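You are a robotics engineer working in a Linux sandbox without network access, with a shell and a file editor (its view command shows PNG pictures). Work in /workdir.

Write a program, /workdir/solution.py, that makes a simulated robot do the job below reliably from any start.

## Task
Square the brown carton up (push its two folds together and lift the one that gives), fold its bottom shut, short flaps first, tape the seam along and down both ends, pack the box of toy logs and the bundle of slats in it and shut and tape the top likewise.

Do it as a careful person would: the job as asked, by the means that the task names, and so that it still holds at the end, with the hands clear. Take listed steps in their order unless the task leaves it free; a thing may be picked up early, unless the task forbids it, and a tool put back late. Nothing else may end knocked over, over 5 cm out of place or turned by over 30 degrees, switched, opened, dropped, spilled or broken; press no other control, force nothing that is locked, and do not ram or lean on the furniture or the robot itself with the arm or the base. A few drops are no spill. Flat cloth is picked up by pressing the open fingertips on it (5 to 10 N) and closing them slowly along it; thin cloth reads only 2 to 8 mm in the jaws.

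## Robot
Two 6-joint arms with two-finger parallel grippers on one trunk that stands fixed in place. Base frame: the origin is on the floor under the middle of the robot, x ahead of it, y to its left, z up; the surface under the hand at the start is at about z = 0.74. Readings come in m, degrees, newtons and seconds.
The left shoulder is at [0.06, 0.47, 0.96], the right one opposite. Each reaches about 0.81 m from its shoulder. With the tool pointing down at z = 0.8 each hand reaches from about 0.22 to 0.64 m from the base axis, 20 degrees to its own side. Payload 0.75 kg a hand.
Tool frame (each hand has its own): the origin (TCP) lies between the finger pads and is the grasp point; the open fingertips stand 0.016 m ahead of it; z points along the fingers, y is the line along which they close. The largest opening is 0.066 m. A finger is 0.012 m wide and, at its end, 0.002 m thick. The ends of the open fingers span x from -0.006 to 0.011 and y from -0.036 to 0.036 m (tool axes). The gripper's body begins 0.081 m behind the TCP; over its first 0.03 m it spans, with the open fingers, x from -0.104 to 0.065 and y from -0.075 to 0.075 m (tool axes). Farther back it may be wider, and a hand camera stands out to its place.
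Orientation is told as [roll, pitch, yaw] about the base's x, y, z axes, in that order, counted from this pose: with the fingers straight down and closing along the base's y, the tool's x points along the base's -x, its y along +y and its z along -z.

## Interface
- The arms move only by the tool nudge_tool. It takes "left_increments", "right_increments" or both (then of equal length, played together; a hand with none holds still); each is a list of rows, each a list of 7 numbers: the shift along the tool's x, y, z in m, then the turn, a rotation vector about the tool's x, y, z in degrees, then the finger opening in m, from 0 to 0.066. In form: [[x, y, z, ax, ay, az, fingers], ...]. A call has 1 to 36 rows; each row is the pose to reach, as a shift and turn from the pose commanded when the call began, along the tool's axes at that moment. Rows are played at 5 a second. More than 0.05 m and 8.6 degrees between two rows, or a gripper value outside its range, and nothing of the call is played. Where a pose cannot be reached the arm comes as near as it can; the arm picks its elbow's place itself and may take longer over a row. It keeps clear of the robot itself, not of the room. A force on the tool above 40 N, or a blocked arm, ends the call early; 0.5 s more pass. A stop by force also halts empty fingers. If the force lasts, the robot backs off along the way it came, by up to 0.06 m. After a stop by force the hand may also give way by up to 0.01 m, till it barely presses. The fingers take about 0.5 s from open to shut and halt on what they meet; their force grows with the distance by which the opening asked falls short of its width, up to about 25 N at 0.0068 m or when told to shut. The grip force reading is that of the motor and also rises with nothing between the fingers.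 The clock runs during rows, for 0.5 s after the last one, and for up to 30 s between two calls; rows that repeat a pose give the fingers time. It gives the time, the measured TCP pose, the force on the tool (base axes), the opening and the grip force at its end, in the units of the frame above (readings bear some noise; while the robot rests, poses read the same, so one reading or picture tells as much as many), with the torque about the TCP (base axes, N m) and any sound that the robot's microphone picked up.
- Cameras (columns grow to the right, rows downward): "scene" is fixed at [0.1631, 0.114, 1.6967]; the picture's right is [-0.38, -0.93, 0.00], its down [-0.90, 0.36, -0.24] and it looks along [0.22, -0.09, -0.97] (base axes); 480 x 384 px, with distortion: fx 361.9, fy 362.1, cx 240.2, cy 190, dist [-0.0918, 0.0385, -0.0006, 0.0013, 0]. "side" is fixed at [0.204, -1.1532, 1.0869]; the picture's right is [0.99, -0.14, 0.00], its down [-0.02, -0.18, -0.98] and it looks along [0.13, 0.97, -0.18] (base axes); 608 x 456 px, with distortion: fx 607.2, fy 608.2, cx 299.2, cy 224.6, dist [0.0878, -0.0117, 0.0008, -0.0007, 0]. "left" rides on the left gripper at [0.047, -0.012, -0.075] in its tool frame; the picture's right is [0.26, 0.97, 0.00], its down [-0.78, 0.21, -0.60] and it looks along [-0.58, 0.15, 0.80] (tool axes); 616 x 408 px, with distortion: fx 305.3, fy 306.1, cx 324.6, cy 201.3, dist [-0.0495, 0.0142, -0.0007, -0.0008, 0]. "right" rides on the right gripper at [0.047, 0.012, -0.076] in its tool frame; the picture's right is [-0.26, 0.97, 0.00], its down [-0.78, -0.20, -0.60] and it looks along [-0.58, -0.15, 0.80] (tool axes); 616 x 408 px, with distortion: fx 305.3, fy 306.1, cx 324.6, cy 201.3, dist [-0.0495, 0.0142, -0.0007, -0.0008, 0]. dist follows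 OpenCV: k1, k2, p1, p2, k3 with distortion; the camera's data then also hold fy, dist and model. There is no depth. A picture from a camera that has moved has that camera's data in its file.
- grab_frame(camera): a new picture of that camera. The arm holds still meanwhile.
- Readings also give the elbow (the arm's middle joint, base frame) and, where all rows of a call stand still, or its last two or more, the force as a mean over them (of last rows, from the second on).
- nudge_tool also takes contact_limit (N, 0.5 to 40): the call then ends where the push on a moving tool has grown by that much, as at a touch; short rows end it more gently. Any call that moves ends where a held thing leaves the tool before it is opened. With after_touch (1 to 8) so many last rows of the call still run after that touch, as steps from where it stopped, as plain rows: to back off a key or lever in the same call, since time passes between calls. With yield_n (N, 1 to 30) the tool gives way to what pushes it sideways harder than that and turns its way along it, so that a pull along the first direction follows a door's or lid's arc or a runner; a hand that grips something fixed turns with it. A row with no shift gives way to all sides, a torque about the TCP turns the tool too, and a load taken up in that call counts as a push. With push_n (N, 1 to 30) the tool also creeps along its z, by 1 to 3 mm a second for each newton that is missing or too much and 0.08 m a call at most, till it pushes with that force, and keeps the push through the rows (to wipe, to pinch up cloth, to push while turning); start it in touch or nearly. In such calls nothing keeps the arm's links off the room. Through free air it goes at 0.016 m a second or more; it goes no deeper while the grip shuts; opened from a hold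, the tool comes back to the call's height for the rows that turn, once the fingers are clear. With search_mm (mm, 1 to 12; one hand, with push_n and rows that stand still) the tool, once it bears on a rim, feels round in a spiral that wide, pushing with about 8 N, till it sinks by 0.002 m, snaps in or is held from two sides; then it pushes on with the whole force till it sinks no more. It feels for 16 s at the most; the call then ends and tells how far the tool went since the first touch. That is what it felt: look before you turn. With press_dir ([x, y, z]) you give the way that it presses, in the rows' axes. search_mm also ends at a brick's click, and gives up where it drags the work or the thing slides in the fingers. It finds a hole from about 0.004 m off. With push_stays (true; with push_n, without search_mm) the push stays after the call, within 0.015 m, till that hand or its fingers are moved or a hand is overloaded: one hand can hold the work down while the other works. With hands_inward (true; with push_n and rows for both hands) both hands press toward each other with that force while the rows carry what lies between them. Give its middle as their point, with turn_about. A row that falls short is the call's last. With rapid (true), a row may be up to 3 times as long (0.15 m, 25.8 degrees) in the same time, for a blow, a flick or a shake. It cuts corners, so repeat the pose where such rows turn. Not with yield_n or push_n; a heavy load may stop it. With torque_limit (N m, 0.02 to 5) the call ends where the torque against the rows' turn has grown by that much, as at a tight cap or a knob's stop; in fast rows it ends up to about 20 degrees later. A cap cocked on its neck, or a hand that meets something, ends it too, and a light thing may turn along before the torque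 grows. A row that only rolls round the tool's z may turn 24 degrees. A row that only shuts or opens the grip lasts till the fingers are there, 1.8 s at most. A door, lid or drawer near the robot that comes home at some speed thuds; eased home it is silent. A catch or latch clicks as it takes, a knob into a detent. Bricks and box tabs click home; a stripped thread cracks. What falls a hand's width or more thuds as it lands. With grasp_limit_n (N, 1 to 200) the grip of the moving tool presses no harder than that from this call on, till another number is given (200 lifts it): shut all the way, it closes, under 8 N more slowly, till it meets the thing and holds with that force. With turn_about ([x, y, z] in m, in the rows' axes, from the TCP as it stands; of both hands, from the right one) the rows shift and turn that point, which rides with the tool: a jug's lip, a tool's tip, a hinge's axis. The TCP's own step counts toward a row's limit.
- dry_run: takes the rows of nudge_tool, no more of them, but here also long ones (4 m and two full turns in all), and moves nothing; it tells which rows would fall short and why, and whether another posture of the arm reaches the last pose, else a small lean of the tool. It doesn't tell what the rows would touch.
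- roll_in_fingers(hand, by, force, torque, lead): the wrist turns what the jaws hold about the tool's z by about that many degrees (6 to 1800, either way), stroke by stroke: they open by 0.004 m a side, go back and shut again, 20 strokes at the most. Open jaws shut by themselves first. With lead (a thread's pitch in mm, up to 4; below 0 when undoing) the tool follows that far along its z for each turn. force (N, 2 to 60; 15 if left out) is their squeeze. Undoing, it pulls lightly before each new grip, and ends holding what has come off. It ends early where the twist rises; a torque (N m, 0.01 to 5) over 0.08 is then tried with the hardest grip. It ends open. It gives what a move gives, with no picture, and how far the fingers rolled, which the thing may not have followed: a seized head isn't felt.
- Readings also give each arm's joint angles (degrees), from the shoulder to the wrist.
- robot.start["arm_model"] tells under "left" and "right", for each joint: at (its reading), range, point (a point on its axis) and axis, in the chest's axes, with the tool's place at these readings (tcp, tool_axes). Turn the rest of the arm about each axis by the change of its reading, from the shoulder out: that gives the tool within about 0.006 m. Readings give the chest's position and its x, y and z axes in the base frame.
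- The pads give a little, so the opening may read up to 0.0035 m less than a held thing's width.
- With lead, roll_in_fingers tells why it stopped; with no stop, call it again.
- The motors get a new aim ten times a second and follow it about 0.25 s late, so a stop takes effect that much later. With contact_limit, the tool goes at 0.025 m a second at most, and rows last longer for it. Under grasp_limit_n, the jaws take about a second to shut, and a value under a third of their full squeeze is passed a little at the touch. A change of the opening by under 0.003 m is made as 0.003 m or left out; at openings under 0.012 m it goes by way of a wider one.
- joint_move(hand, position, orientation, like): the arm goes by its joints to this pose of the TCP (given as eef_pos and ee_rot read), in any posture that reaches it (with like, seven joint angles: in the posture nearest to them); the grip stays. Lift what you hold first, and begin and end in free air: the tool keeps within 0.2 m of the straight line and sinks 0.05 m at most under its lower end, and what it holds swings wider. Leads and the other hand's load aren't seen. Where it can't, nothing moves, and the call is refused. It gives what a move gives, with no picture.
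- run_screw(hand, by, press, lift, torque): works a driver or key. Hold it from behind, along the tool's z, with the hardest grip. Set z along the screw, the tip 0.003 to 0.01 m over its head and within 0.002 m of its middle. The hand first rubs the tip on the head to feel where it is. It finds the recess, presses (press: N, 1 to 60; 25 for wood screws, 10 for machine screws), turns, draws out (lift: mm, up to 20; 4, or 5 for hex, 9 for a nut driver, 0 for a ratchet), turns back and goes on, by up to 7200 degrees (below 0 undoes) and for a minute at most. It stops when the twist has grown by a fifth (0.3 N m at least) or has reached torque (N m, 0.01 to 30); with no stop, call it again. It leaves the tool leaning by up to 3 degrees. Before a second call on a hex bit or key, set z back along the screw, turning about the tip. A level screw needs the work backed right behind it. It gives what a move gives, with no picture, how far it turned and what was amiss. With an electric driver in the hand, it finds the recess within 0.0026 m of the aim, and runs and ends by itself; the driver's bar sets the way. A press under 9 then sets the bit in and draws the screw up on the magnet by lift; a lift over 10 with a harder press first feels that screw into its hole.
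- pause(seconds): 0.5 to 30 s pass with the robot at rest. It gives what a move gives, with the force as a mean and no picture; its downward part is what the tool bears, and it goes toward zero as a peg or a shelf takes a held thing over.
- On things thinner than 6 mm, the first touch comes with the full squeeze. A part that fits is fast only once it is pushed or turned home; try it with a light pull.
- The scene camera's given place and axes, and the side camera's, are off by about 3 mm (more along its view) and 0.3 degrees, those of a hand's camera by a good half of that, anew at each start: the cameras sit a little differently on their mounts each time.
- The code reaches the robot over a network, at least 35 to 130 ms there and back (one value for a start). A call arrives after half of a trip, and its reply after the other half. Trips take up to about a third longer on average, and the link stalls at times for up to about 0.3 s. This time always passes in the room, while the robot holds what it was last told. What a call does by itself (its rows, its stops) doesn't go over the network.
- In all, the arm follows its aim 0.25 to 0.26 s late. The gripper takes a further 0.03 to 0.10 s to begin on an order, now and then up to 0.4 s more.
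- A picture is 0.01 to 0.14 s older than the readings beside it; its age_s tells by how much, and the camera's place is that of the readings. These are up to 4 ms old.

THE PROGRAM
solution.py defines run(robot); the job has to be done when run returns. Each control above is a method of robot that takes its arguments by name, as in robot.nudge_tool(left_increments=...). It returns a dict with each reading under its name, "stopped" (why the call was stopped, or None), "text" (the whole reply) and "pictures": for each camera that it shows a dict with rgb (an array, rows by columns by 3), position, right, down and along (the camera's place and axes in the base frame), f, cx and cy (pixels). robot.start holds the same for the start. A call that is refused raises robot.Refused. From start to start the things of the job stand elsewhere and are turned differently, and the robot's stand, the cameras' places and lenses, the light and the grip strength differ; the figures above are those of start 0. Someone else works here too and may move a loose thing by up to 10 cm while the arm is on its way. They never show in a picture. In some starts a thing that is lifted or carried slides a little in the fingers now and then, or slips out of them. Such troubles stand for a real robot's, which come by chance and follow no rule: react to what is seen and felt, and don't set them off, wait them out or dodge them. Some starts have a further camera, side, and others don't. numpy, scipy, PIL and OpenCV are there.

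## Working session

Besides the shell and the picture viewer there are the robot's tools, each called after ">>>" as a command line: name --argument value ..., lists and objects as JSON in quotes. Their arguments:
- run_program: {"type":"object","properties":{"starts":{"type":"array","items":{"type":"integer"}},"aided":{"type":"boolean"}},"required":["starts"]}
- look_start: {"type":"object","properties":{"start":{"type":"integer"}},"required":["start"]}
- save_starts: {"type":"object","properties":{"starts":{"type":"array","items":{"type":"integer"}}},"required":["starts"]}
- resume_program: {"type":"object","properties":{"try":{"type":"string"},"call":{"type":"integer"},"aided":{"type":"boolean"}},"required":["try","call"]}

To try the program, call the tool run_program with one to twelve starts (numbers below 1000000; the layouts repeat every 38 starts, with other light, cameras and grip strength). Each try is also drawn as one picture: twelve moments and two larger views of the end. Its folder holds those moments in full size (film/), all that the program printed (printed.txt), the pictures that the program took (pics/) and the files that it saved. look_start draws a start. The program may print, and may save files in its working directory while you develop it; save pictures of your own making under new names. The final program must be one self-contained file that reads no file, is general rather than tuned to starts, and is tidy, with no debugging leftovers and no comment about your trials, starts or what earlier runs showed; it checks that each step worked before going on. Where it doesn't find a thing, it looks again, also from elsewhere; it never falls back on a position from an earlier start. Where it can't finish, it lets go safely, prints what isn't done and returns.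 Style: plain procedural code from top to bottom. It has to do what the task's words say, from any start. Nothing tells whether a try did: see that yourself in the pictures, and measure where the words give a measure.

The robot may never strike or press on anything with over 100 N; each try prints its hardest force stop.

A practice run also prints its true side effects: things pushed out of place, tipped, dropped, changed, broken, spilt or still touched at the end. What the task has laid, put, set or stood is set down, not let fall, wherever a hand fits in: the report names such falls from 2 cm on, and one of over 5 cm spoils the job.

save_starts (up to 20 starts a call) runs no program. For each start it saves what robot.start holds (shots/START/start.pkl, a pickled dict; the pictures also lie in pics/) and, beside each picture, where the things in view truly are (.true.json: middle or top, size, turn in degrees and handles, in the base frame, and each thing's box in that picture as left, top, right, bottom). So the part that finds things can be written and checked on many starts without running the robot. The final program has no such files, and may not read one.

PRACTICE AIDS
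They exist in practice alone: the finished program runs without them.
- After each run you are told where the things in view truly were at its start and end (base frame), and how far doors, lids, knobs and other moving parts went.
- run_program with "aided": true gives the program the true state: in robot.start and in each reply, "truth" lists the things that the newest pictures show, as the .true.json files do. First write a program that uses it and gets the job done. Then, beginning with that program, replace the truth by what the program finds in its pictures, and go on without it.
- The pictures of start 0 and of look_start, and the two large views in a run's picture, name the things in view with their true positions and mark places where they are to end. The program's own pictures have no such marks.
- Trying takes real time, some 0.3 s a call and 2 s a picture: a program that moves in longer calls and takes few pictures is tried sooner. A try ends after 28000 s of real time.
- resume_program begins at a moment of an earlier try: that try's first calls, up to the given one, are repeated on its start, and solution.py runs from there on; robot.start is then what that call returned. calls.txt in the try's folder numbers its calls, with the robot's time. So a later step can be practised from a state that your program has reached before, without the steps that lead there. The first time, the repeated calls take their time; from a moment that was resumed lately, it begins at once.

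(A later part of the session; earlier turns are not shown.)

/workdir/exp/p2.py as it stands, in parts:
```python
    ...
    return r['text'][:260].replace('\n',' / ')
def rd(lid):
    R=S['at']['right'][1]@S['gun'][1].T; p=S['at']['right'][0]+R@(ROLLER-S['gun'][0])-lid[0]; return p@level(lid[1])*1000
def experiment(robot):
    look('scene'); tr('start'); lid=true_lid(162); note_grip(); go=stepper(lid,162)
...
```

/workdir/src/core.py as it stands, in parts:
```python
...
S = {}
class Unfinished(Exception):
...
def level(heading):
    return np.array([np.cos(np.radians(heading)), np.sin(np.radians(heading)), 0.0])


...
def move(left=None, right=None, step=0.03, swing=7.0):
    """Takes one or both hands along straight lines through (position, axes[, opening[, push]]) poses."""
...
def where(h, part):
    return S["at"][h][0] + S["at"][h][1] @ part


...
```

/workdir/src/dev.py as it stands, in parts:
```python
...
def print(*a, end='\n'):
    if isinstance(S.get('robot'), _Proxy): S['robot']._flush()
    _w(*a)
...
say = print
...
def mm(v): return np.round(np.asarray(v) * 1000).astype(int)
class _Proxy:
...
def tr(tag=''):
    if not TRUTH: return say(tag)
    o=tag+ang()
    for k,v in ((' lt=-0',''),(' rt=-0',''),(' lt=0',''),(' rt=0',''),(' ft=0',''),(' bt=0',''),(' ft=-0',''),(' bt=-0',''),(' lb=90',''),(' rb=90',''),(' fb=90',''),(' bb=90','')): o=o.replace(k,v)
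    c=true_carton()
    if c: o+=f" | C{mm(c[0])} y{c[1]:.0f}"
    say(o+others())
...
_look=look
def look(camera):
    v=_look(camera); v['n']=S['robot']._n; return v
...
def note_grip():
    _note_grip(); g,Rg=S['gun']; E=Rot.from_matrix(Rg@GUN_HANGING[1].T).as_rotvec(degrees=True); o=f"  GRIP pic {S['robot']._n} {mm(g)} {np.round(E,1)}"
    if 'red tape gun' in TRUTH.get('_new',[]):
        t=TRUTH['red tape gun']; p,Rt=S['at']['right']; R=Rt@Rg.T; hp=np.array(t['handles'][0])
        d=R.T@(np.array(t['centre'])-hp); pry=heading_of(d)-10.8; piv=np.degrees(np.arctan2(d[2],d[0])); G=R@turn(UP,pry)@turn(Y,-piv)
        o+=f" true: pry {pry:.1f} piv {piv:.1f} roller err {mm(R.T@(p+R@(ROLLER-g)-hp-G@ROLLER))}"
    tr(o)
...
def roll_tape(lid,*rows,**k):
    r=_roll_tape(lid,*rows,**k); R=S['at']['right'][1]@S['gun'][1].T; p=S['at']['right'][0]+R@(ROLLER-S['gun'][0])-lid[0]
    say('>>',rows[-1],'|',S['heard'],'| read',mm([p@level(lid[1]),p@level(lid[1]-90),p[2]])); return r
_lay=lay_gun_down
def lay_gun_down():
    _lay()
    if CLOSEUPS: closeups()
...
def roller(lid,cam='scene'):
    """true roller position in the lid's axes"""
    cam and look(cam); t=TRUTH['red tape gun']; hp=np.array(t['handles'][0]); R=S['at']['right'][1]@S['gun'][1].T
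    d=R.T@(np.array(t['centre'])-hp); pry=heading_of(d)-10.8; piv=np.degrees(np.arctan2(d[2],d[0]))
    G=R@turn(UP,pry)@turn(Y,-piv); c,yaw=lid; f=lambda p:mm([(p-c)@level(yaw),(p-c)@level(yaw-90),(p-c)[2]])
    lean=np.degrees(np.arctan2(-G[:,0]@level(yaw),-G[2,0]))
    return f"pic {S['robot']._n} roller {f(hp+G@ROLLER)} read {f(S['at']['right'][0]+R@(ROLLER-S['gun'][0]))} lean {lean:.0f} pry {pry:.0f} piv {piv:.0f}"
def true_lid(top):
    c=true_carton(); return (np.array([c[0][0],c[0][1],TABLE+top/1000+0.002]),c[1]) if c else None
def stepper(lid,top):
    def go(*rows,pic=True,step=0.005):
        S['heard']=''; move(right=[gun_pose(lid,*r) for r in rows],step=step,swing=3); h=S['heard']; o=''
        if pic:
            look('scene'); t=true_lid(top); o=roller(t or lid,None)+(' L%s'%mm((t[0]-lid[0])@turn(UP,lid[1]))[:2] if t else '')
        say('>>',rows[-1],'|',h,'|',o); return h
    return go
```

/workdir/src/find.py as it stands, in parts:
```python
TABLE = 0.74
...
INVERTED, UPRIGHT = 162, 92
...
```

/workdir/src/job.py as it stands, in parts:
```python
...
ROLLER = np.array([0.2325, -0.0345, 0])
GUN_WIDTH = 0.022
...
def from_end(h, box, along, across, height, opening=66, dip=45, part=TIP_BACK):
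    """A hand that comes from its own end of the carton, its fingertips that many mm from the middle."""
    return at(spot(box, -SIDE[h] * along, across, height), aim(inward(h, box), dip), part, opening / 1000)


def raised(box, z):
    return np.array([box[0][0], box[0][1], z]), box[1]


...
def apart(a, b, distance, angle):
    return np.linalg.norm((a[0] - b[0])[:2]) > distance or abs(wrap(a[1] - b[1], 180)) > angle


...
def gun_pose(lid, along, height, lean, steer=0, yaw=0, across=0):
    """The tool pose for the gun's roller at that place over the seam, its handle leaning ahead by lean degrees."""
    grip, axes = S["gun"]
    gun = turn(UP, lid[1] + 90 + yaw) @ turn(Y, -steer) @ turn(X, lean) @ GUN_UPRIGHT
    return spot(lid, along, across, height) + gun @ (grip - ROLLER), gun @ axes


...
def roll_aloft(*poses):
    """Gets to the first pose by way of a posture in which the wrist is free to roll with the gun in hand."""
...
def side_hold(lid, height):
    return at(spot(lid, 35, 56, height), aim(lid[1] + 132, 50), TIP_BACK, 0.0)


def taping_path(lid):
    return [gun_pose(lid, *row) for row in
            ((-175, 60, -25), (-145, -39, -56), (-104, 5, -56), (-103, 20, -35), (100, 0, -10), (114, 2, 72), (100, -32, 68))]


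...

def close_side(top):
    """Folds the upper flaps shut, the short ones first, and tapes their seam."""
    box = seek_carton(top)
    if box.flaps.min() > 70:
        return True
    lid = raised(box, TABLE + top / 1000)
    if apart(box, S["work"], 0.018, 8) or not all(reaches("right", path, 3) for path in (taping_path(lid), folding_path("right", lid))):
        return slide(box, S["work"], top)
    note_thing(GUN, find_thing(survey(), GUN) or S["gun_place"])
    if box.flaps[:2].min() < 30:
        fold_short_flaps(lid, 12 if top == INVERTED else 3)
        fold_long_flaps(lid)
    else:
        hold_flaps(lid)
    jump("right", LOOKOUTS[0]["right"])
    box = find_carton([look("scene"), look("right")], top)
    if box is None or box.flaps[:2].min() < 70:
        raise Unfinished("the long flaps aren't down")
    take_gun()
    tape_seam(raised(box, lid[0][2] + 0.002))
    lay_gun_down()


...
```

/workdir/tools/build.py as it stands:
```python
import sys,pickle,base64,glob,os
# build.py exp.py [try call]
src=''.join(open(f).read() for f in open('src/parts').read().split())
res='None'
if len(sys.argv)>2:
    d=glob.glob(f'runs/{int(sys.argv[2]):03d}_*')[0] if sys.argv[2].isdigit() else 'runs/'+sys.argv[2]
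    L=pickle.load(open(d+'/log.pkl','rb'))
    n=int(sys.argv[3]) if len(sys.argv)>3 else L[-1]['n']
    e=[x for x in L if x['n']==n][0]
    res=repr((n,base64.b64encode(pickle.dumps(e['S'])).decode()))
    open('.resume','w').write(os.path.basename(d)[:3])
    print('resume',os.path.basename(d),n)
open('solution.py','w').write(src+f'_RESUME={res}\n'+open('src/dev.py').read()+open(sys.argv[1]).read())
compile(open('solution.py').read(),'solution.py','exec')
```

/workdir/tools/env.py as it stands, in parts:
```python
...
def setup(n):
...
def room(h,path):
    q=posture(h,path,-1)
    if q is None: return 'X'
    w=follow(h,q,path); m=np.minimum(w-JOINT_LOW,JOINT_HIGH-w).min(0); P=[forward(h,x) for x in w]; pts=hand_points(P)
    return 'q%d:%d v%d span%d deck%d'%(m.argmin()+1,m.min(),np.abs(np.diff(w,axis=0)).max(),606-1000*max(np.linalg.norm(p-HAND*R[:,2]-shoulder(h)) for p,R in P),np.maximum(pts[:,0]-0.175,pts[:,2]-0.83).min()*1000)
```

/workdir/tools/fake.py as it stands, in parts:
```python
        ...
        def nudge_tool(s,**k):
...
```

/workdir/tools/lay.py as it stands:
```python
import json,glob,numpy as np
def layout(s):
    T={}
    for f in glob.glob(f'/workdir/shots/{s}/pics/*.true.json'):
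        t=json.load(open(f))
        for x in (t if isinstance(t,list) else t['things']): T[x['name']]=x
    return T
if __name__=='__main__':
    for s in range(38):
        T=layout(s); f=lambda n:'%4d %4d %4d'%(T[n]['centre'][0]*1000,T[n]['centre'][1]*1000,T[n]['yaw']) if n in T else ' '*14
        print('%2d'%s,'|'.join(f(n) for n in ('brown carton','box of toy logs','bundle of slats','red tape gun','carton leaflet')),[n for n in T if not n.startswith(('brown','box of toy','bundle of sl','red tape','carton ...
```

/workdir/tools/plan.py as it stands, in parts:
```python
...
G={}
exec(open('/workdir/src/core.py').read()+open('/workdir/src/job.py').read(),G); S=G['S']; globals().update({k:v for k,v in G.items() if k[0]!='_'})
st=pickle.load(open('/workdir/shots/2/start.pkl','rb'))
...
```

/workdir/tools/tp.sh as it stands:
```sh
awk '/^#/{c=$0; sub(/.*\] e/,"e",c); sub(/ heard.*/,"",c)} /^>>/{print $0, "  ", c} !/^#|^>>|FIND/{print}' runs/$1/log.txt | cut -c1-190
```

```bash
cd /workdir && sh tools/tp.sh 092_start2 | cut -c1-260; grep -h '^(' runs/092_start2/log.txt | tail -2; python3 tools/walls.py 92
```

```text
start bt=2 lw=92 | C[ 354 -134  856] y136 logs[446 238 761   2   0] slats[542 180 755   0   0] gun[ 554 -322 1067  136   90] leaflet[741 -80 873 -90   0]
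  GRIP pic 93 [35  0 -8] [0.  0.2 0.4] true: pry 0.9 piv -0.7 roller err [-1  0  4] bt=2 lw=92 | C[ 354 -134  856] y136
>> (-145, -48, -56) |  | pic 96 roller [-143    0  -51] read [-144   -2  -50] lean -55 pry 1 piv -0 L[0 0]    e[-1 0 -1] a0.3 F[-13  3 -3] w21.8
>> (-114, -48, -56) |  | pic 98 roller [-121    2  -52] read [-122    0  -49] lean -53 pry 1 piv -0 L[0 0]    e[3 -6 3] a1.7 F[19 -6 -6] w21.8
>> (np.float64(-112.29307647542518), -48, -56) |  | pic 100 roller [-121    3  -53] read [-122   -1  -50] lean -53 pry 1 piv -1 L[0 0]    e[3 -7 4] a1.9 F[18 -6 -7] w21.8
>> (np.float64(-112.29307647542518), -30, -62) |  | pic 102 roller [-122    1  -47] read [-120   -3  -37] lean -57 pry 3 piv -1 L[0 0]    e[1 -7 -1] a2.3 F[-9 -1 -3] w22.3
>> (np.float64(-112.29307647542518), -14, -70) | rip | pic 104 roller [-122   -3  -35] read [-121   -3  -21] lean -64 pry 4 piv 0 L[0 0]    e[2 -8 0] a2.4 F[-11  0 -3] w22.5
>> (np.float64(-112.29307647542518), -2, -72) |  | pic 106 roller [-122   -7  -22] read [-121   -3   -9] lean -66 pry 4 piv 2 L[0 0]    e[2 -9 -1] a2.2 F[-9 -1 -3] w22.7
>> (-90, 22, -10) | rip, rip | pic 109 roller [-89   1  21] read [-89   1  23] lean -9 pry 1 piv -0 L[0 0]    e[0 1 1] a0.3 F[11 3 -1] w21.8
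>> (-90, -2, -10, 0, 0, -4) | rip | pic 111 roller [-87  -1  15] read [-89   4  15] lean -10 pry -0 piv 2 L[0 0]    e[-1 -1 17] a2.6 F[9 2 8] w21.8
>> (-108, -2, -10, 0, 0, -4) |  | pic 113 roller [-87   1  14] read [-99   3  10] lean -15 pry -3 piv 1 L[0 0]    e[-1 3 10] a2.8 F[-9 -1 0] w22.5
>> (-90, -2, -10, 0, 0, -4) | rip, rip | pic 115 roller [-87   1  15] read [-90   3  15] lean -10 pry -0 piv 1 L[0 0]    e[-1 -1 17] a2.5 F[11 3 8] w21.8
>> (-5, -2, -10, 0, 0, -6) | rip, rip, rip | pic 117 roller [ 2 -3 15] read [-2  2 15] lean -11 pry -0 piv 2 L[0 0]    e[-1 0 16] a2.8 F[8 2 8] w21.8
>> (90, -2, -10, 0, 0, -7) | rip, rip, rip | pic 121 roller [96 -3 14] read [92  4 16] lean -12 pry -1 piv 3 L[1 2]    e[0 -1 17] a2.9 F[0 -3 1] w21.8
>> (104, -2, 0, 0, 0, -5) |  | pic 123 roller [123  -2  -2] read [114  -4  -1] lean -4 pry -2 piv -0 L[1 3]    e[-4 2 0] a1.7 F[-6 -7 -9] w22.3
>> (128, -10, 72) |  | pic 126 roller [130   4 -20] read [127   0 -12] lean 70 pry -2 piv -1 L[1 3]    e[-1 -1 -2] a0.6 F[4 -16 -4] w22.3
(68, 0, 0) every row is in reach
(72, 0, 0) right hand would fall short: row 1 (row 1: the arm would meet the robot's body; short by 0.004 m and 0.0 degrees; no clear posture reaches the last pose from here; it does with th
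(76, 0, 8) right hand would fall short: row 1 (row 1: the arm would meet the robot's body; short by 0.019 m and 2.0 degrees; no clear posture reaches the last pose from here; it does with th
(80, 0, 8) right hand would fall short: row 1 (row 1: the arm would meet the robot's body; short by 0.035 m and 4.0 degrees; no clear posture reaches the last pose from here; it does with th
(84, 0, 8) right hand would fall short: row 1 (row 1: the arm would meet the robot's body; short by 0.051 m and 6.0 degrees; no clear posture reaches the last pose from here)
(88, 0, 8) right hand would fall short: row 1 (row 1: the arm would meet the robot's body; short by 0.066 m and 9.0 degrees; no clear posture reaches the last pose from here)
(80, 15, 8) right hand would fall short: row 1 (row 1: the arm would meet the robot's body; short by 0.028 m and 4.0 degrees; no clear posture reaches the last pose from here; it does with t
(85, 15, 8) right hand would fall short: row 1 (row 1: the arm would meet the robot's body; short by 0.049 m and 8.0 degrees; no clear posture reaches the last pose from here)
(80, -15, 8) right hand would fall short: row 1 (row 1: the arm would meet the robot's body; short by 0.044 m and 7.0 degrees; no clear posture reaches the last pose from here)
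Traceback (most recent call last):
  File "solution.py", line 1365, in run
    experiment(px)
    ~~~~~~~~~~^^^^
  File "solution.py", line 1506, in experiment
    look('side'); look('left')
    ~~~~^^^^^^^^
  File "solution.py", line 1403, in look
    v=_look(camera); v['n']=S['robot']._n; return v
  File "solution.py", line 363, in look
    view["place"] = camera_place(view, S["offset"].get(camera), S["mount"][camera])
                                                                ~~~~~~~~~~^^^^^^^^
KeyError: 'side'

(85, 15, 8) right hand would fall short: row 1 (row 1: the arm would meet the robot's body; short by 0.049 m and 8.0 degrees; no clear posture reaches the last pose from here)
(80, -15, 8) right hand would fall short: row 1 (row 1: the arm would meet the robot's body; short by 0.044 m and 7.0 degrees; no clear posture reaches the last pose from here)Traceback (most recent call last):
  File "/workdir/tools/walls.py", line 26, in <module>
    tile(ims,4 if len(ds)<4 else 8,(ims[0].shape[1]+2,ims[0].shape[0]+2))
                                    ~~~^^^
IndexError: list index out of range
```

```bash
cd /workdir && python3 - <<'E'
s=open('src/dev.py').read()
s=s.replace("    v=_look(camera); v['n']","    S['mount'].setdefault(camera,np.zeros(6)); v=_look(camera); v['n']")
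s=s.replace("say('>>',rows[-1],'|',h,'|',o); return h","say('>>',*np.round(rows[-1]).astype(int),'|',h,'|',o); return h")
s=s.replace("say('>>',rows[-1],'|',S['heard']","say('>>',*np.round(rows[-1]).astype(int),'|',S['heard']")
s=s.replace('''f"pic {S['robot']._n} roller''','''f"roller''').replace(" piv {piv:.0f}\"\ndef true_lid"," piv {piv:.0f}\"\ndef true_lid")
s+='''def rd(lid):
    R=S['at']['right'][1]@S['gun'][1].T; p=S['at']['right'][0]+R@(ROLLER-S['gun'][0])-lid[0]; return p@level(lid[1])*1000
'''
open('src/dev.py','w').write(s)
E
cat > exp/p3.py <<'E'
CLOSEUPS=True
def experiment(robot):
    look('scene'); tr('start'); lid=true_lid(162); note_grip(); go=stepper(lid,162)
    def wall(s,h,*o,lags=(6,9,12,15)):
        go((s*132,h,*o),pic=False,step=0.01)
        for lag in lags:
            if 'rip' in go((s*(122-lag),h,*o)): r=True; break
        else: r=False
        go((s*132,h,*o),pic=False); return r
    go((-160,10,-40),(-145,-48,-56),step=0.015,pic=False)
    for lean in (-56,-64,-72):
        if wall(-1,-47,lean): break
    for lean in (-44,-50,-56,-64):
        if wall(-1,-26,lean): break
    go((-135,30,-40),pic=False,step=0.01)
    def dab(along,*o):
        go((along,30,*o),step=0.015,pic=False)
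        for z in (6,2,-3):
            if 'rip' in go((along,z,*o)): break
        go((along,30,*o),pic=False)
    dab(-84,-40); dab(-50,-26); dab(-10,0)
    go((-100,60,-10),pic=False,step=0.02)
    move(left=[from_end("left", lid, 60, 0, 30), from_end("left", lid, 80, 30, 40, 0), side_hold(lid, 40)], step=0.012, swing=5)
    move(left=side_hold(lid, -20), step=0.006)
    go((-30,70,-10),(60,40,0),pic=False,step=0.02); dab(68,40)
    go((128,30,40),(132,-10,70),pic=False,step=0.01)
    wall(1,-26,70,lags=(3,6,9,12,15))
    go((140,-44,62),pic=False); go((104,-44,62),step=0.02); go((140,-44,62),pic=False)
    go((140,50,15),step=0.01,pic=False)
    go((60,80,0),(-170,90,-20),step=0.025,pic=False)
    move(left=[side_hold(lid, 40), from_end("left", lid, 170, 0, 120, 66, 50)], step=0.02)
    lay_gun_down()
E
python3 tools/build.py exp/p3.py 081_start2 90
```

```text
resume 081_start2 90
```

>>> resume_program --try "081_start2" --call 90 --aided true

```text
start 2: the program ran to its end; ended at 327 s after 104 calls; force stops 0; side effects: none; picture: runs/093_start2/film.png
truly, at the start (base frame, m): brown carton middle [0.437, -0.01, 0.742], turned -90.0 degrees; box of toy logs middle [0.446, 0.238, 0.761], turned 2.0 degrees; brown carton inside top [0.397, -0.01, 0.813], turned -90.0 degrees; bundle of slats middle [0.542, 0.18, 0.755], turned 0.0 degrees; brown carton front bottom flap middle [0.356, -0.01, 0.742], turned to 0.0 degrees (shut 90.0, open 0.0); brown carton left bottom flap middle [0.36, 0.025, 0.748], turned to 0.0 degrees (shut 90.0, open 0.0); brown carton back bottom flap middle [0.356, -0.15, 0.751], turned to 0.0 degrees (shut 90.0, open 0.0); brown carton left wall middle [0.437, 0.025, 0.748], turned to 2.0 degrees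 (shut 90.0, open 0.0); brown carton back wall middle [0.437, -0.15, 0.751], turned to 178.0 degrees (shut 90.0, open 0.0); brown carton left top flap middle [0.514, 0.025, 0.748], turned to 0.0 degrees (shut 90.0, open 0.0); brown carton front top flap middle [0.518, -0.01, 0.742], turned to 0.0 degrees (shut 90.0, open 0.0); brown carton back top flap middle [0.518, -0.15, 0.751], turned to 0.0 degrees (shut 90.0, open 0.0); red tape gun middle [0.456, -0.364, 0.769], turned 0.0 degrees; carton leaflet middle [0.741, -0.08, 0.873], turned -90.0 degrees
truly, at the end (base frame, m): brown carton middle [0.307, -0.184, 0.856], turned -43.0 degrees; box of toy logs middle [0.446, 0.238, 0.761], turned 2.0 degrees; brown carton inside top [0.356, -0.131, 0.896], turned -43.0 degrees; bundle of slats middle [0.542, 0.18, 0.755], turned 0.0 degrees; brown carton right bottom flap middle [0.405, -0.179, 0.898], turned to 89.9 degrees (shut 90.0, open 0.0); brown carton left bottom flap middle [0.303, -0.08, 0.898], turned to 89.9 degrees (shut 90.0, open 0.0); brown carton right wall middle [0.432, -0.203, 0.856], turned to 92.2 degrees (shut 90.0, open 0.0); brown carton left wall middle [0.276, -0.056, 0.856], turned to 92.2 degrees (shut 90.0, open 0.0); brown carton front bottom flap middle [0.331, -0.158, 0.902], turned to 90.1 degrees (shut 90.0, open 0.0); brown carton back bottom flap middle [0.377, -0.101, 0.902], turned to 90.3 degrees (shut 90.0, open 0.0); brown carton right top flap middle [0.431, -0.203, 0.779], turned to -0.0 degrees (shut 90.0, open 0.0); brown carton left top flap middle [0.276, -0.056, 0.779], turned to -0.0 degrees (shut 90.0, open 0.0); red tape gun middle [0.46, -0.371, 0.769], turned -4.0 degrees; brown carton back wall middle [0.401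, -0.075, 0.856], turned to 87.8 degrees (shut 90.0, open 0.0); brown carton front top flap middle [0.307, -0.183, 0.775], turned to 0.2 degrees (shut 90.0, open 0.0); brown carton back top flap middle [0.401, -0.076, 0.775], turned to 0.8 degrees (shut 90.0, open 0.0)
truly, parts that move: brown carton front bottom flap turns from 90 (shut) to 0 (open) degrees: 0 at the start, 0 to 90.3 on the way, 90.1 at the end; brown carton left bottom flap turns from 90 (shut) to 0 (open) degrees: 0 at the start, 0 to 90 on the way, 89.9 at the end; brown carton back bottom flap turns from 90 (shut) to 0 (open) degrees: 0 at the start, 0 to 90.3 on the way, 90.3 at the end; brown carton left wall turns from 90 (shut) to 0 (open) degrees: 2 at the start, 2 to 92.3 on the way, 92.2 at the end; brown carton back wall turns from 90 (shut) to 0 (open) degrees: 178 at the start, 87.7 to 178 on the way, 87.8 at the end; brown carton left top flap turns from 90 (shut) to 0 (open) degrees: 0 at the start, 0 to 0 on the way, -0 at the end; brown carton front top flap turns from 90 (shut) to 0 (open) degrees: 0 at the start, 0 to 0.2 on the way, 0.2 at the end; brown carton back top flap turns from 90 (shut) to 0 (open) degrees: 0 at the start, -0.1 to 2.5 on the way, 0.8 at the end
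```

```bash
cd /workdir && sh tools/tp.sh 093_start2 | grep -v '|  |    ' | cut -c1-200; python3 tools/walls.py 93
```

```text
start bt=2 lw=92 | C[ 354 -134  856] y136 logs[446 238 761   2   0] slats[542 180 755   0   0] gun[ 554 -322 1067  136   90] leaflet[741 -80 873 -90   0]
  GRIP pic 93 [35  2 -9] [-0.  -0.   0.1] true: pry 0.5 piv -0.5 roller err [0 0 4] bt=2 lw=92 | C[ 354 -134  856] y136
>> -116 -47 -56 |  | roller [-122    4  -49] read [-122    0  -49] lean -54 pry 0 piv -1 L[0 0]    e[2 -4 2] a1.5 F[18 -5 -6] w21.8
>> -113 -47 -56 |  | roller [-121    0  -53] read [-121   -1  -50] lean -53 pry 1 piv 0 L[0 0]    e[2 -6 3] a2.2 F[19 -5 -6] w21.8
>> -110 -47 -56 |  | roller [-122    2  -55] read [-121    0  -50] lean -52 pry 2 piv -0 L[0 0]    e[4 -8 4] a2.3 F[19 -6 -6] w21.8
>> -107 -47 -56 |  | roller [-122    1  -55] read [-120    0  -50] lean -52 pry 2 piv 0 L[0 0]    e[5 -10  4] a2.5 F[20 -7 -6] w22.0
>> -116 -47 -64 |  | roller [-122    4  -54] read [-121    0  -48] lean -61 pry 2 piv -0 L[0 0]    e[2 -4 3] a1.8 F[19 -6 -8] w22.0
>> -113 -47 -64 |  | roller [-121    3  -53] read [-121    1  -49] lean -61 pry 2 piv -0 L[0 0]    e[3 -6 4] a2.3 F[20 -7 -9] w22.0
>> -110 -47 -64 |  | roller [-122    4  -55] read [-121    2  -49] lean -60 pry 2 piv -0 L[0 0]    e[4 -8 5] a2.8 F[22 -8 -7] w22.1
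>> -107 -47 -64 |  | roller [-122   -1  -60] read [-119    1  -50] lean -59 pry 3 piv 1 L[0 0]    e[5 -10  5] a2.9 F[21 -8 -8] w22.3
>> -116 -47 -72 |  | roller [-122   -1  -58] read [-121    0  -48] lean -68 pry 3 piv 1 L[0 0]    e[2 -5 2] a1.4 F[20 -5 -10] w22.3
>> -113 -47 -72 |  | roller [-122    1  -57] read [-121    1  -48] lean -68 pry 3 piv 1 L[0 0]    e[4 -7 4] a2.0 F[22 -7 -10] w22.3
>> -110 -47 -72 |  | roller [-122    0  -56] read [-121    2  -48] lean -68 pry 3 piv 1 L[0 0]    e[5 -9 5] a2.5 F[23 -8 -8] w22.3
>> -107 -47 -72 |  | roller [-122   -2  -56] read [-120    2  -48] lean -68 pry 3 piv 2 L[0 0]    e[7 -11  6] a3.0 F[24 -10 -8] w22.3
>> -116 -26 -44 |  | roller [-120    3  -31] read [-117    1  -26] lean -42 pry 2 piv -0 L[0 0]    e[1 0 2] a0.6 F[16 0 -6] w22.0
>> -113 -26 -44 |  | roller [-121    3  -33] read [-117    0  -28] lean -41 pry 2 piv -0 L[0 0]    e[1 -2 1] a1.1 F[16 -3 -4] w22.0
>> -110 -26 -44 |  | roller [-121    3  -34] read [-117    0  -28] lean -40 pry 3 piv -0 L[0 0]    e[2 -4 2] a1.5 F[17 -4 -5] w22.0
>> -107 -26 -44 |  | roller [-121    3  -36] read [-117    0  -29] lean -40 pry 2 piv -0 L[0 0]    e[3 -6 2] a2.1 F[17 -4 -4] w22.0
>> -132 -26 -44 | rip |     e[-1 0 -1] a0.1 F[-14  1 -6] w22.0
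>> -116 -26 -50 |  | roller [-121    2  -34] read [-118    0  -28] lean -47 pry 3 piv -0 L[0 0]    e[1 -1 1] a0.8 F[16 -2 -6] w22.0
>> -113 -26 -50 |  | roller [-122    3  -35] read [-118    0  -28] lean -46 pry 2 piv -0 L[0 0]    e[2 -3 1] a1.2 F[16 -4 -6] w22.0
>> -110 -26 -50 |  | roller [-122    2  -35] read [-118    0  -29] lean -46 pry 2 piv -0 L[0 0]    e[3 -5 2] a1.7 F[17 -5 -6] w22.0
>> -107 -26 -50 | rip | roller [-121    2  -37] read [-118   -1  -31] lean -46 pry 2 piv -0 L[0 0]    e[3 -7 2] a2.4 F[18 -6 -5] w22.0
>> -84 6 -40 | snap, rip | roller [-76   6  16] read [-79   4  14] lean -42 pry -1 piv -0 L[0 0]    e[0 3 5] a1.5 F[3 0 4] w21.8
>> -50 6 -26 | rip | roller [-41   5  16] read [-44   4  14] lean -28 pry -1 piv 0 L[0 0]    e[-1 3 6] a1.5 F[2 -1 6] w21.8
>> -10 6 0 | rip | roller [-6  3 14] read [-7  4 15] lean -0 pry -0 piv 1 L[0 0]    e[-2 1 9] a1.5 F[8 5 6] w21.8
>> -100 60 -10 | snap |     e[0 -1 -2] a0.4 F[-10 -2 -11] w21.8
>> 68 6 40 | rip | roller [63  1 12] read [63  2 12] lean 41 pry -0 piv 1 L[ 1 -1]    e[1 0 5] a1.3 F[0 4 6] w21.8
>> 119 -26 70 | snap, rip | roller [126  -1 -32] read [124  -1 -28] lean 68 pry -1 piv 1 L[ 1 -1]    e[-5 2 2] a1.7 F[-7 22 -6] w21.8
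>> 104 -44 62 |  | roller [125  -3 -63] read [113  -2 -46] lean 54 pry -6 piv 1 L[ 1 -1]    e[-8 2 2] a1.9 F[-5 18 -6] w23.2
>> -170 90 -20 | snap |     e[0 1 -4] a0.3 F[-14  0 -13] w21.8
-- lay_gun_down
  CLOSEUP 162 left 189
  CLOSEUP 162 right 193
```

View /workdir/v/a.png

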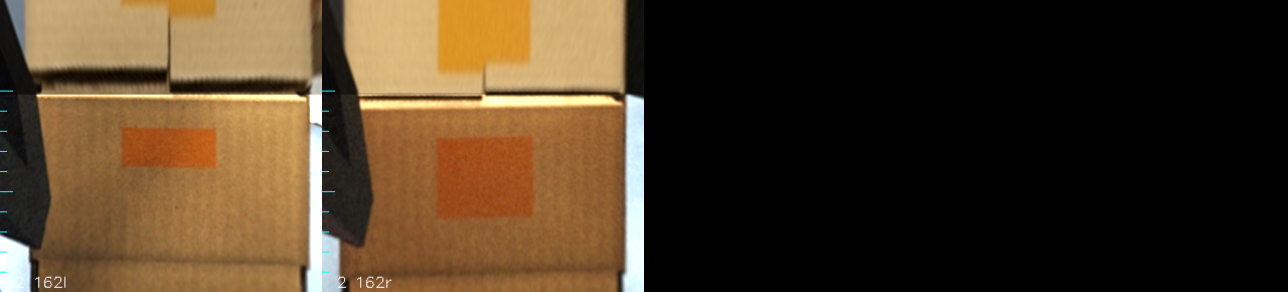

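```bash
cd /workdir && cp src/job.py src/job_j1.py && python3 - <<'E'
s=open('src/job.py').read()
a=s.index('def taping_path(lid):'); b=s.index('def close_side(top):')
s=s[:a]+'''def at_end(lid, end, along, height):
    """The row for the roller at the right (-1) or left (1) end wall, the gun as level as the table or the robot's deck allows."""
    z = lid[0][2] + height / 1000 - TABLE
    if end < 0:
        return -along, height, -np.interp(z, [0.054, 0.085], [56, 70]), 0, 0
    return along, height, np.interp(z, [0.054, 0.09], [71, 79]), 14, 10


def taping_path(lid):
    rows = [(-175, 60, -25), at_end(lid, -1, 145, -38), at_end(lid, -1, 104, -5), (-100, 22, -10), (100, 0, -10),
            at_end(lid, 1, 130, -8), at_end(lid, 1, 104, -38)]
    return [gun_pose(lid, *row) for row in rows]


def roll_tape(lid, *rows, step=0.005):
    """Takes the gun through rows as for gun_pose; tells in mm how far along and how high its roller has got."""
    S["heard"] = ""
    move(right=[gun_pose(lid, *row) for row in rows], step=step, swing=3)
    if S["width"]["right"] < GUN_WIDTH - 0.005:
        raise Unfinished("the tape gun is no longer held")
    point = where("right", S["gun"][1].T @ (ROLLER - S["gun"][0])) - lid[0]
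    return 1000 * point @ level(lid[1]), 1000 * point[2]


def tape_end(lid, end, heights):
    """Presses the tape onto an end wall at these heights, each time till it takes or the handle pries the fingers apart."""
    wall = 126
    for height in heights:
        roll_tape(lid, at_end(lid, end, wall + 2, height))
        width = S["width"]["right"]
        for along in np.arange(wall - 5, 92, -2.5):
            wall = end * roll_tape(lid, at_end(lid, end, along, height))[0]
            if "rip" in S["heard"] or wall - along > 12.5 or S["width"]["right"] > width + 0.0005:
                break
        roll_tape(lid, at_end(lid, end, wall + 2, height))
    return wall


def tape_seam(lid):
    """Lays tape up the right end, along the seam and down the left end, and cuts it there."""
    roll_aloft(*taping_path(lid))
    note_grip()
    roll_tape(lid, (-160, 10, -40), at_end(lid, -1, 145, -38), step=0.015)
    wall = tape_end(lid, -1, (-38, -27, -16, -5))
    roll_tape(lid, (-wall - 2, 20, -55), (-112, 24, -30))
    for along in (-101, -94, -87, -80):
        if roll_tape(lid, (along - 8, 24, -10), (along, 20, -10), (along, -1, -10, 0, 0, -3))[1] > 6:
            break
    else:
        raise Unfinished("the roller finds no hold on the flaps")
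    for along in (-70, -5):
        if roll_tape(lid, (along, -2, -10, 0, 0, -5))[0] < along - 12:
            raise Unfinished("the roller has got stuck")
    move(left=[from_end("left", lid, 60, 0, 30), from_end("left", lid, 80, 30, 40, 0), side_hold(lid, 40)], step=0.012, swing=5)
    move(left=side_hold(lid, -20), step=0.006)
    roll_tape(lid, (97, -2, -10, 0, 0, -6))
    roll_tape(lid, (108, 16, -5), (126, 12, 5), (130, 0, 30), at_end(lid, 1, 130, -8))
    wall = tape_end(lid, 1, (-8, -24, -38))
    roll_tape(lid, (wall, -38, 45), (wall - 8, -41, 28))
    roll_tape(lid, (135, -38, 22), (140, 50, 15), step=0.01)
    move(right=[gun_pose(lid, 60, 80, 0), gun_pose(lid, -170, 90, -20)], step=0.025)
    note_grip()
    move(left=[side_hold(lid, 40), from_end("left", lid, 170, 0, 120, 66, 50)], step=0.02)


'''+s[b:]
open('src/job.py','w').write(s)
s=open('src/dev.py').read()
s=s.replace('''    say('>>',*np.round(rows[-1]).astype(int),'|',S['heard'],'| read',mm([p@level(lid[1]),p@level(lid[1]-90),p[2]])); return r''','''    h=S['heard']; o=roller(true_lid(UPRIGHT if S['turned'] else INVERTED) or lid) if TAPEPICS else 'read %s'%mm([p@level(lid[1]),p@level(lid[1]-90),p[2]])
    say('>>',*np.round(rows[-1]).astype(int),'|',h,'|',o); return r
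TAPEPICS=False''')
open('src/dev.py','w').write(s)
E
cat > exp/p4.py <<'E'
CLOSEUPS=True; TAPEPICS=True
_at_end=at_end
def at_end(lid,*a): return _at_end(raised(lid,TABLE+0.094),*a)
def experiment(robot):
    look('scene'); tr('start'); lid=true_lid(162)
    robot.nudge_tool(right_increments=[[0,0,0,0,0,0,0.0]]*3,grasp_limit_n=23)
    tape_seam(lid)
    lay_gun_down()
E
cat > tools/r3.py <<'E'
from env import *
setup(2)
for work in ((0.345,-0.147,128),(0.352,-0.142,131),(0.362,-0.138,134),(0.362,-0.13,138),(0.378,-0.138,134),(0.395,-0.145,134),(0.395,-0.145,130),(0.405,-0.14,138)):
  print(work,*[room('right',taping_path((np.array([*work[:2],TABLE+top/1000+0.002]),work[2]))) for top in (92,162)],sep=' | ')
E
(cd tools; python3 r3.py); python3 tools/build.py exp/p4.py 081_start2 90
```

```text
(0.345, -0.147, 128) | q2:3 v12 span18 deck16 | q2:8 v10 span14 deck53
(0.352, -0.142, 131) | q2:8 v13 span32 deck16 | q2:13 v9 span28 deck53
(0.362, -0.138, 134) | q2:12 v13 span49 deck16 | q2:11 v9 span45 deck53
(0.362, -0.13, 138) | q2:9 v13 span45 deck16 | q2:4 v9 span22 deck53
(0.378, -0.138, 134) | q2:11 v13 span52 deck16 | q2:7 v9 span31 deck53
(0.395, -0.145, 134) | q2:7 v12 span36 deck17 | q2:1 v9 span13 deck53
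(0.395, -0.145, 130) | q2:9 v12 span35 deck17 | q2:10 v9 span31 deck53
(0.405, -0.14, 138) | X | X
resume 081_start2 90
```

>>> resume_program --try "081_start2" --call 90 --aided true

```text
start 2: the program ran to its end; ended at 332 s after 116 calls; force stops 0; side effects: none; picture: runs/094_start2/film.png
truly, at the start (base frame, m): brown carton middle [0.437, -0.01, 0.742], turned -90.0 degrees; box of toy logs middle [0.446, 0.238, 0.761], turned 2.0 degrees; brown carton inside top [0.397, -0.01, 0.813], turned -90.0 degrees; bundle of slats middle [0.542, 0.18, 0.755], turned 0.0 degrees; brown carton front bottom flap middle [0.356, -0.01, 0.742], turned to 0.0 degrees (shut 90.0, open 0.0); brown carton left bottom flap middle [0.36, 0.025, 0.748], turned to 0.0 degrees (shut 90.0, open 0.0); brown carton back bottom flap middle [0.356, -0.15, 0.751], turned to 0.0 degrees (shut 90.0, open 0.0); brown carton left wall middle [0.437, 0.025, 0.748], turned to 2.0 degrees (shut 90.0, open 0.0); brown carton back wall middle [0.437, -0.15, 0.751], turned to 178.0 degrees (shut 90.0, open 0.0); brown carton left top flap middle [0.514, 0.025, 0.748], turned to 0.0 degrees (shut 90.0, open 0.0); brown carton front top flap middle [0.518, -0.01, 0.742], turned to 0.0 degrees (shut 90.0, open 0.0); brown carton back top flap middle [0.518, -0.15, 0.751], turned to 0.0 degrees (shut 90.0, open 0.0); red tape gun middle [0.456, -0.364, 0.769], turned 0.0 degrees; carton leaflet middle [0.741, -0.08, 0.873], turned -90.0 degrees
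truly, at the end (base frame, m): brown carton middle [0.305, -0.188, 0.856], turned -43.0 degrees; box of toy logs middle [0.446, 0.238, 0.761], turned 2.0 degrees; brown carton inside top [0.354, -0.136, 0.896], turned -43.0 degrees; bundle of slats middle [0.542, 0.18, 0.755], turned 0.0 degrees; brown carton right bottom flap middle [0.403, -0.183, 0.898], turned to 89.9 degrees (shut 90.0, open 0.0); brown carton right wall middle [0.43, -0.207, 0.856], turned to 92.3 degrees (shut 90.0, open 0.0); brown carton left bottom flap middle [0.301, -0.084, 0.898], turned to 89.9 degrees (shut 90.0, open 0.0); brown carton left wall middle [0.275, -0.06, 0.856], turned to 92.3 degrees (shut 90.0, open 0.0); brown carton front bottom flap middle [0.33, -0.162, 0.902], turned to 90.2 degrees (shut 90.0, open 0.0); brown carton back bottom flap middle [0.375, -0.105, 0.902], turned to 90.2 degrees (shut 90.0, open 0.0); brown carton right top flap middle [0.43, -0.207, 0.779], turned to -0.0 degrees (shut 90.0, open 0.0); brown carton left top flap middle [0.275, -0.06, 0.779], turned to -0.0 degrees (shut 90.0, open 0.0); red tape gun middle [0.453, -0.371, 0.769], turned -1.0 degrees; brown carton back wall middle [0.399, -0.079, 0.856], turned to 87.7 degrees (shut 90.0, open 0.0); brown carton front top flap middle [0.305, -0.187, 0.775], turned to 1.0 degrees (shut 90.0, open 0.0); brown carton back top flap middle [0.399, -0.08, 0.775], turned to 0.7 degrees (shut 90.0, open 0.0)
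truly, parts that move: brown carton front bottom flap turns from 90 (shut) to 0 (open) degrees: 0 at the start, 0 to 90.3 on the way, 90.2 at the end; brown carton left bottom flap turns from 90 (shut) to 0 (open) degrees: 0 at the start, 0 to 90 on the way, 89.9 at the end; brown carton back bottom flap turns from 90 (shut) to 0 (open) degrees: 0 at the start, 0 to 90.3 on the way, 90.2 at the end; brown carton left wall turns from 90 (shut) to 0 (open) degrees: 2 at the start, 2 to 92.3 on the way, 92.3 at the end; brown carton back wall turns from 90 (shut) to 0 (open) degrees: 178 at the start, 87.7 to 178 on the way, 87.7 at the end; brown carton left top flap turns from 90 (shut) to 0 (open) degrees: 0 at the start, 0 to 0 on the way, -0 at the end; brown carton front top flap turns from 90 (shut) to 0 (open) degrees: 0 at the start, 0 to 1 on the way, 1 at the end; brown carton back top flap turns from 90 (shut) to 0 (open) degrees: 0 at the start, -0.9 to 2.5 on the way, 0.7 at the end
```

```bash
cd /workdir && sh tools/tp.sh 094_start2 | sed 's/ piv.*F/ F/' | cut -c1-200; python3 tools/walls.py 94
```

```text
start bt=2 lw=92 | C[ 354 -134  856] y136 logs[446 238 761   2   0] slats[542 180 755   0   0] gun[ 554 -322 1067  136   90] leaflet[741 -80 873 -90   0]
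-- tape_seam
  GRIP pic 95 [35  1 -8] [0.  0.6 0.5] true: pry 1.2 piv -1.0 roller err [ 0 -2  4] bt=2 lw=92 | C[ 354 -134  856] y136
>> -145 -38 -57 0 0 |  | roller [-144    3  -40] read [-145   -1  -38] lean -56 pry 1 F[-15  2 -3] w21.8
>> -128 -38 -57 0 0 |  | roller [-127    4  -40] read [-128    0  -39] lean -56 pry 1 F[17 -2 -8] w21.8
>> -121 -38 -57 0 0 |  | roller [-121    3  -40] read [-123    0  -40] lean -56 pry 0 F[18 -4 -7] w21.8
>> -118 -38 -57 0 0 |  | roller [-121    3  -43] read [-122    0  -39] lean -55 pry 1 F[17 -4 -6] w21.8
>> -116 -38 -57 0 0 | rip | roller [-121    3  -42] read [-122    0  -39] lean -54 pry 1 F[19 -5 -7] w21.8
>> -124 -38 -57 0 0 |  | roller [-122    2  -41] read [-123   -2  -38] lean -56 pry 1 F[-14  3 -3] w21.8
>> -124 -27 -62 0 0 |  | roller [-123    2  -33] read [-123   -2  -29] lean -60 pry 1 F[-14  2 -3] w21.8
>> -117 -27 -62 0 0 |  | roller [-122    2  -34] read [-123    0  -29] lean -59 pry 1 F[18 -6 -8] w21.8
>> -114 -27 -62 0 0 | rip | roller [-123    3  -35] read [-122    1  -30] lean -59 pry 2 F[20 -6 -8] w21.8
>> -124 -27 -62 0 0 |  | roller [-124    2  -35] read [-124   -1  -28] lean -60 pry 2 F[-14  3 -3] w21.8
>> -124 -16 -67 0 0 |  | roller [-123    1  -24] read [-124   -2  -19] lean -65 pry 2 F[-15  3 -3] w21.8
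>> -117 -16 -67 0 0 |  | roller [-122    1  -24] read [-123    0  -18] lean -64 pry 2 F[19 -6 -8] w21.8
>> -115 -16 -67 0 0 |  | roller [-122    1  -23] read [-123    0  -18] lean -64 pry 2 F[20 -8 -8] w21.8
>> -112 -16 -67 0 0 |  | roller [-122    2  -23] read [-123    1  -17] lean -64 pry 2 F[21 -9 -8] w21.8
>> -110 -16 -67 0 0 |  | roller [-123    2  -24] read [-122    1  -16] lean -63 pry 2 F[21 -9 -7] w22.0
>> -107 -16 -67 0 0 |  | roller [-122    1  -28] read [-121    1  -18] lean -62 pry 3 F[22 -9 -7] w22.1
>> -123 -16 -67 0 0 |  | roller [-124   -2  -27] read [-124   -1  -18] lean -64 pry 3 F[-15  3 -2] w22.1
>> -123 -5 -70 0 0 |  | roller [-124   -2  -16] read [-124   -1   -7] lean -67 pry 3 F[-14  4 -3] w22.1
>> -116 -5 -70 0 0 |  | roller [-122    0  -18] read [-122    0   -8] lean -66 pry 3 F[18 -6 -9] w22.1
>> -114 -5 -70 0 0 |  | roller [-122   -2  -17] read [-122    0   -8] lean -66 pry 3 F[21 -7 -7] w22.1
>> -111 -5 -70 0 0 |  | roller [-122   -1  -17] read [-122    1   -7] lean -65 pry 3 F[22 -8 -8] w22.1
>> -109 -5 -70 0 0 |  | roller [-122    1  -16] read [-121    2   -7] lean -65 pry 3 F[22 -8 -8] w22.1
>> -123 -5 -70 0 0 | rip | roller [-125   -4  -15] read [-124   -1   -6] lean -67 pry 3 F[-14  4 -1] w22.1
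>> -112 24 -30 |  | roller [-115    5   20] read [-111    1   25] lean -28 pry 2 F[14 -1 -2] w21.8
>> -101 -1 -10 0 0 -3 | rip | roller [-105    5   15] read [-104    4   16] lean -9 pry 1 F[11 1 9] w21.8
>> -70 -2 -10 0 0 -5 | rip | roller [-68   2  15] read [-69   4  15] lean -10 pry 0 F[8 1 8] w21.8
>> -5 -2 -10 0 0 -5 | rip, rip | roller [ 0 -2 15] read [-3  5 15] lean -11 pry -1 F[8 3 7] w21.8
>> 97 -2 -10 0 0 -6 | rip, rip, rip | roller [102   0  15] read [100   6  15] lean -11 pry -0 F[-4 -6 -2] w21.8
>> 130 -8 78 14 10 |  | roller [132  -1 -16] read [132   2 -11] lean 76 pry -2 F[4 -16 -3] w22.0
>> 128 -8 78 14 10 |  | roller [130   2 -14] read [129   3  -9] lean 76 pry -2 F[-4 18 -7] w22.0
>> 121 -8 78 14 10 |  | roller [126   3 -13] read [126   4 -10] lean 76 pry -1 F[-6 19 -8] w22.0
>> 118 -8 78 14 10 | rip | roller [126   4 -14] read [126   3 -10] lean 76 pry -1 F[-7 16 -6] w22.0
>> 127 -8 78 14 10 |  | roller [129   1 -15] read [127   2 -10] lean 76 pry -2 F[3 -15 -4] w22.0
>> 127 -24 75 14 10 |  | roller [128   2 -28] read [127   2 -24] lean 73 pry -1 F[-5 18 -6] w22.0
>> 120 -24 75 14 10 |  | roller [126   1 -32] read [125   2 -27] lean 72 pry -2 F[-6 19 -7] w22.0
>> 117 -24 75 14 10 | rip | roller [126   1 -31] read [125   2 -27] lean 72 pry -2 F[-7 19 -7] w22.0
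>> 127 -24 75 14 10 |  | roller [128   0 -32] read [127   1 -27] lean 73 pry -2 F[4 -16 -3] w22.1
>> 127 -38 71 14 10 |  | roller [127   2 -44] read [127   2 -39] lean 70 pry -2 F[-3 18 -7] w22.1
>> 120 -38 71 14 10 |  | roller [126   3 -46] read [125   2 -41] lean 69 pry -2 F[-5 18 -7] w22.1
>> 117 -38 71 14 10 | rip | roller [127   3 -46] read [125   2 -41] lean 69 pry -2 F[-6 19 -7] w22.1
>> 126 -38 71 14 10 |  | roller [128   2 -46] read [127   1 -40] lean 70 pry -2 F[4 -14 -4] w22.1
>> 116 -41 28 | snap | roller [131   7 -45] read [127   3 -42] lean 25 pry -1 F[-2 14 -2] w22.1
>> 140 50 15 |  | roller [147   8  47] read [139   3  49] lean 13 pry -2 F[0  1 -10] w22.1
  GRIP pic 188 [31  0 -9] [0.  1.3 0.1] true: pry -0.5 piv -1.7 roller err [4 5 8] lw=92 | C[ 353 -136  856] y136 gun[ 545 -317 1104  134   91]
-- lay_gun_down
  CLOSEUP 162 left 201
  CLOSEUP 162 right 205
```

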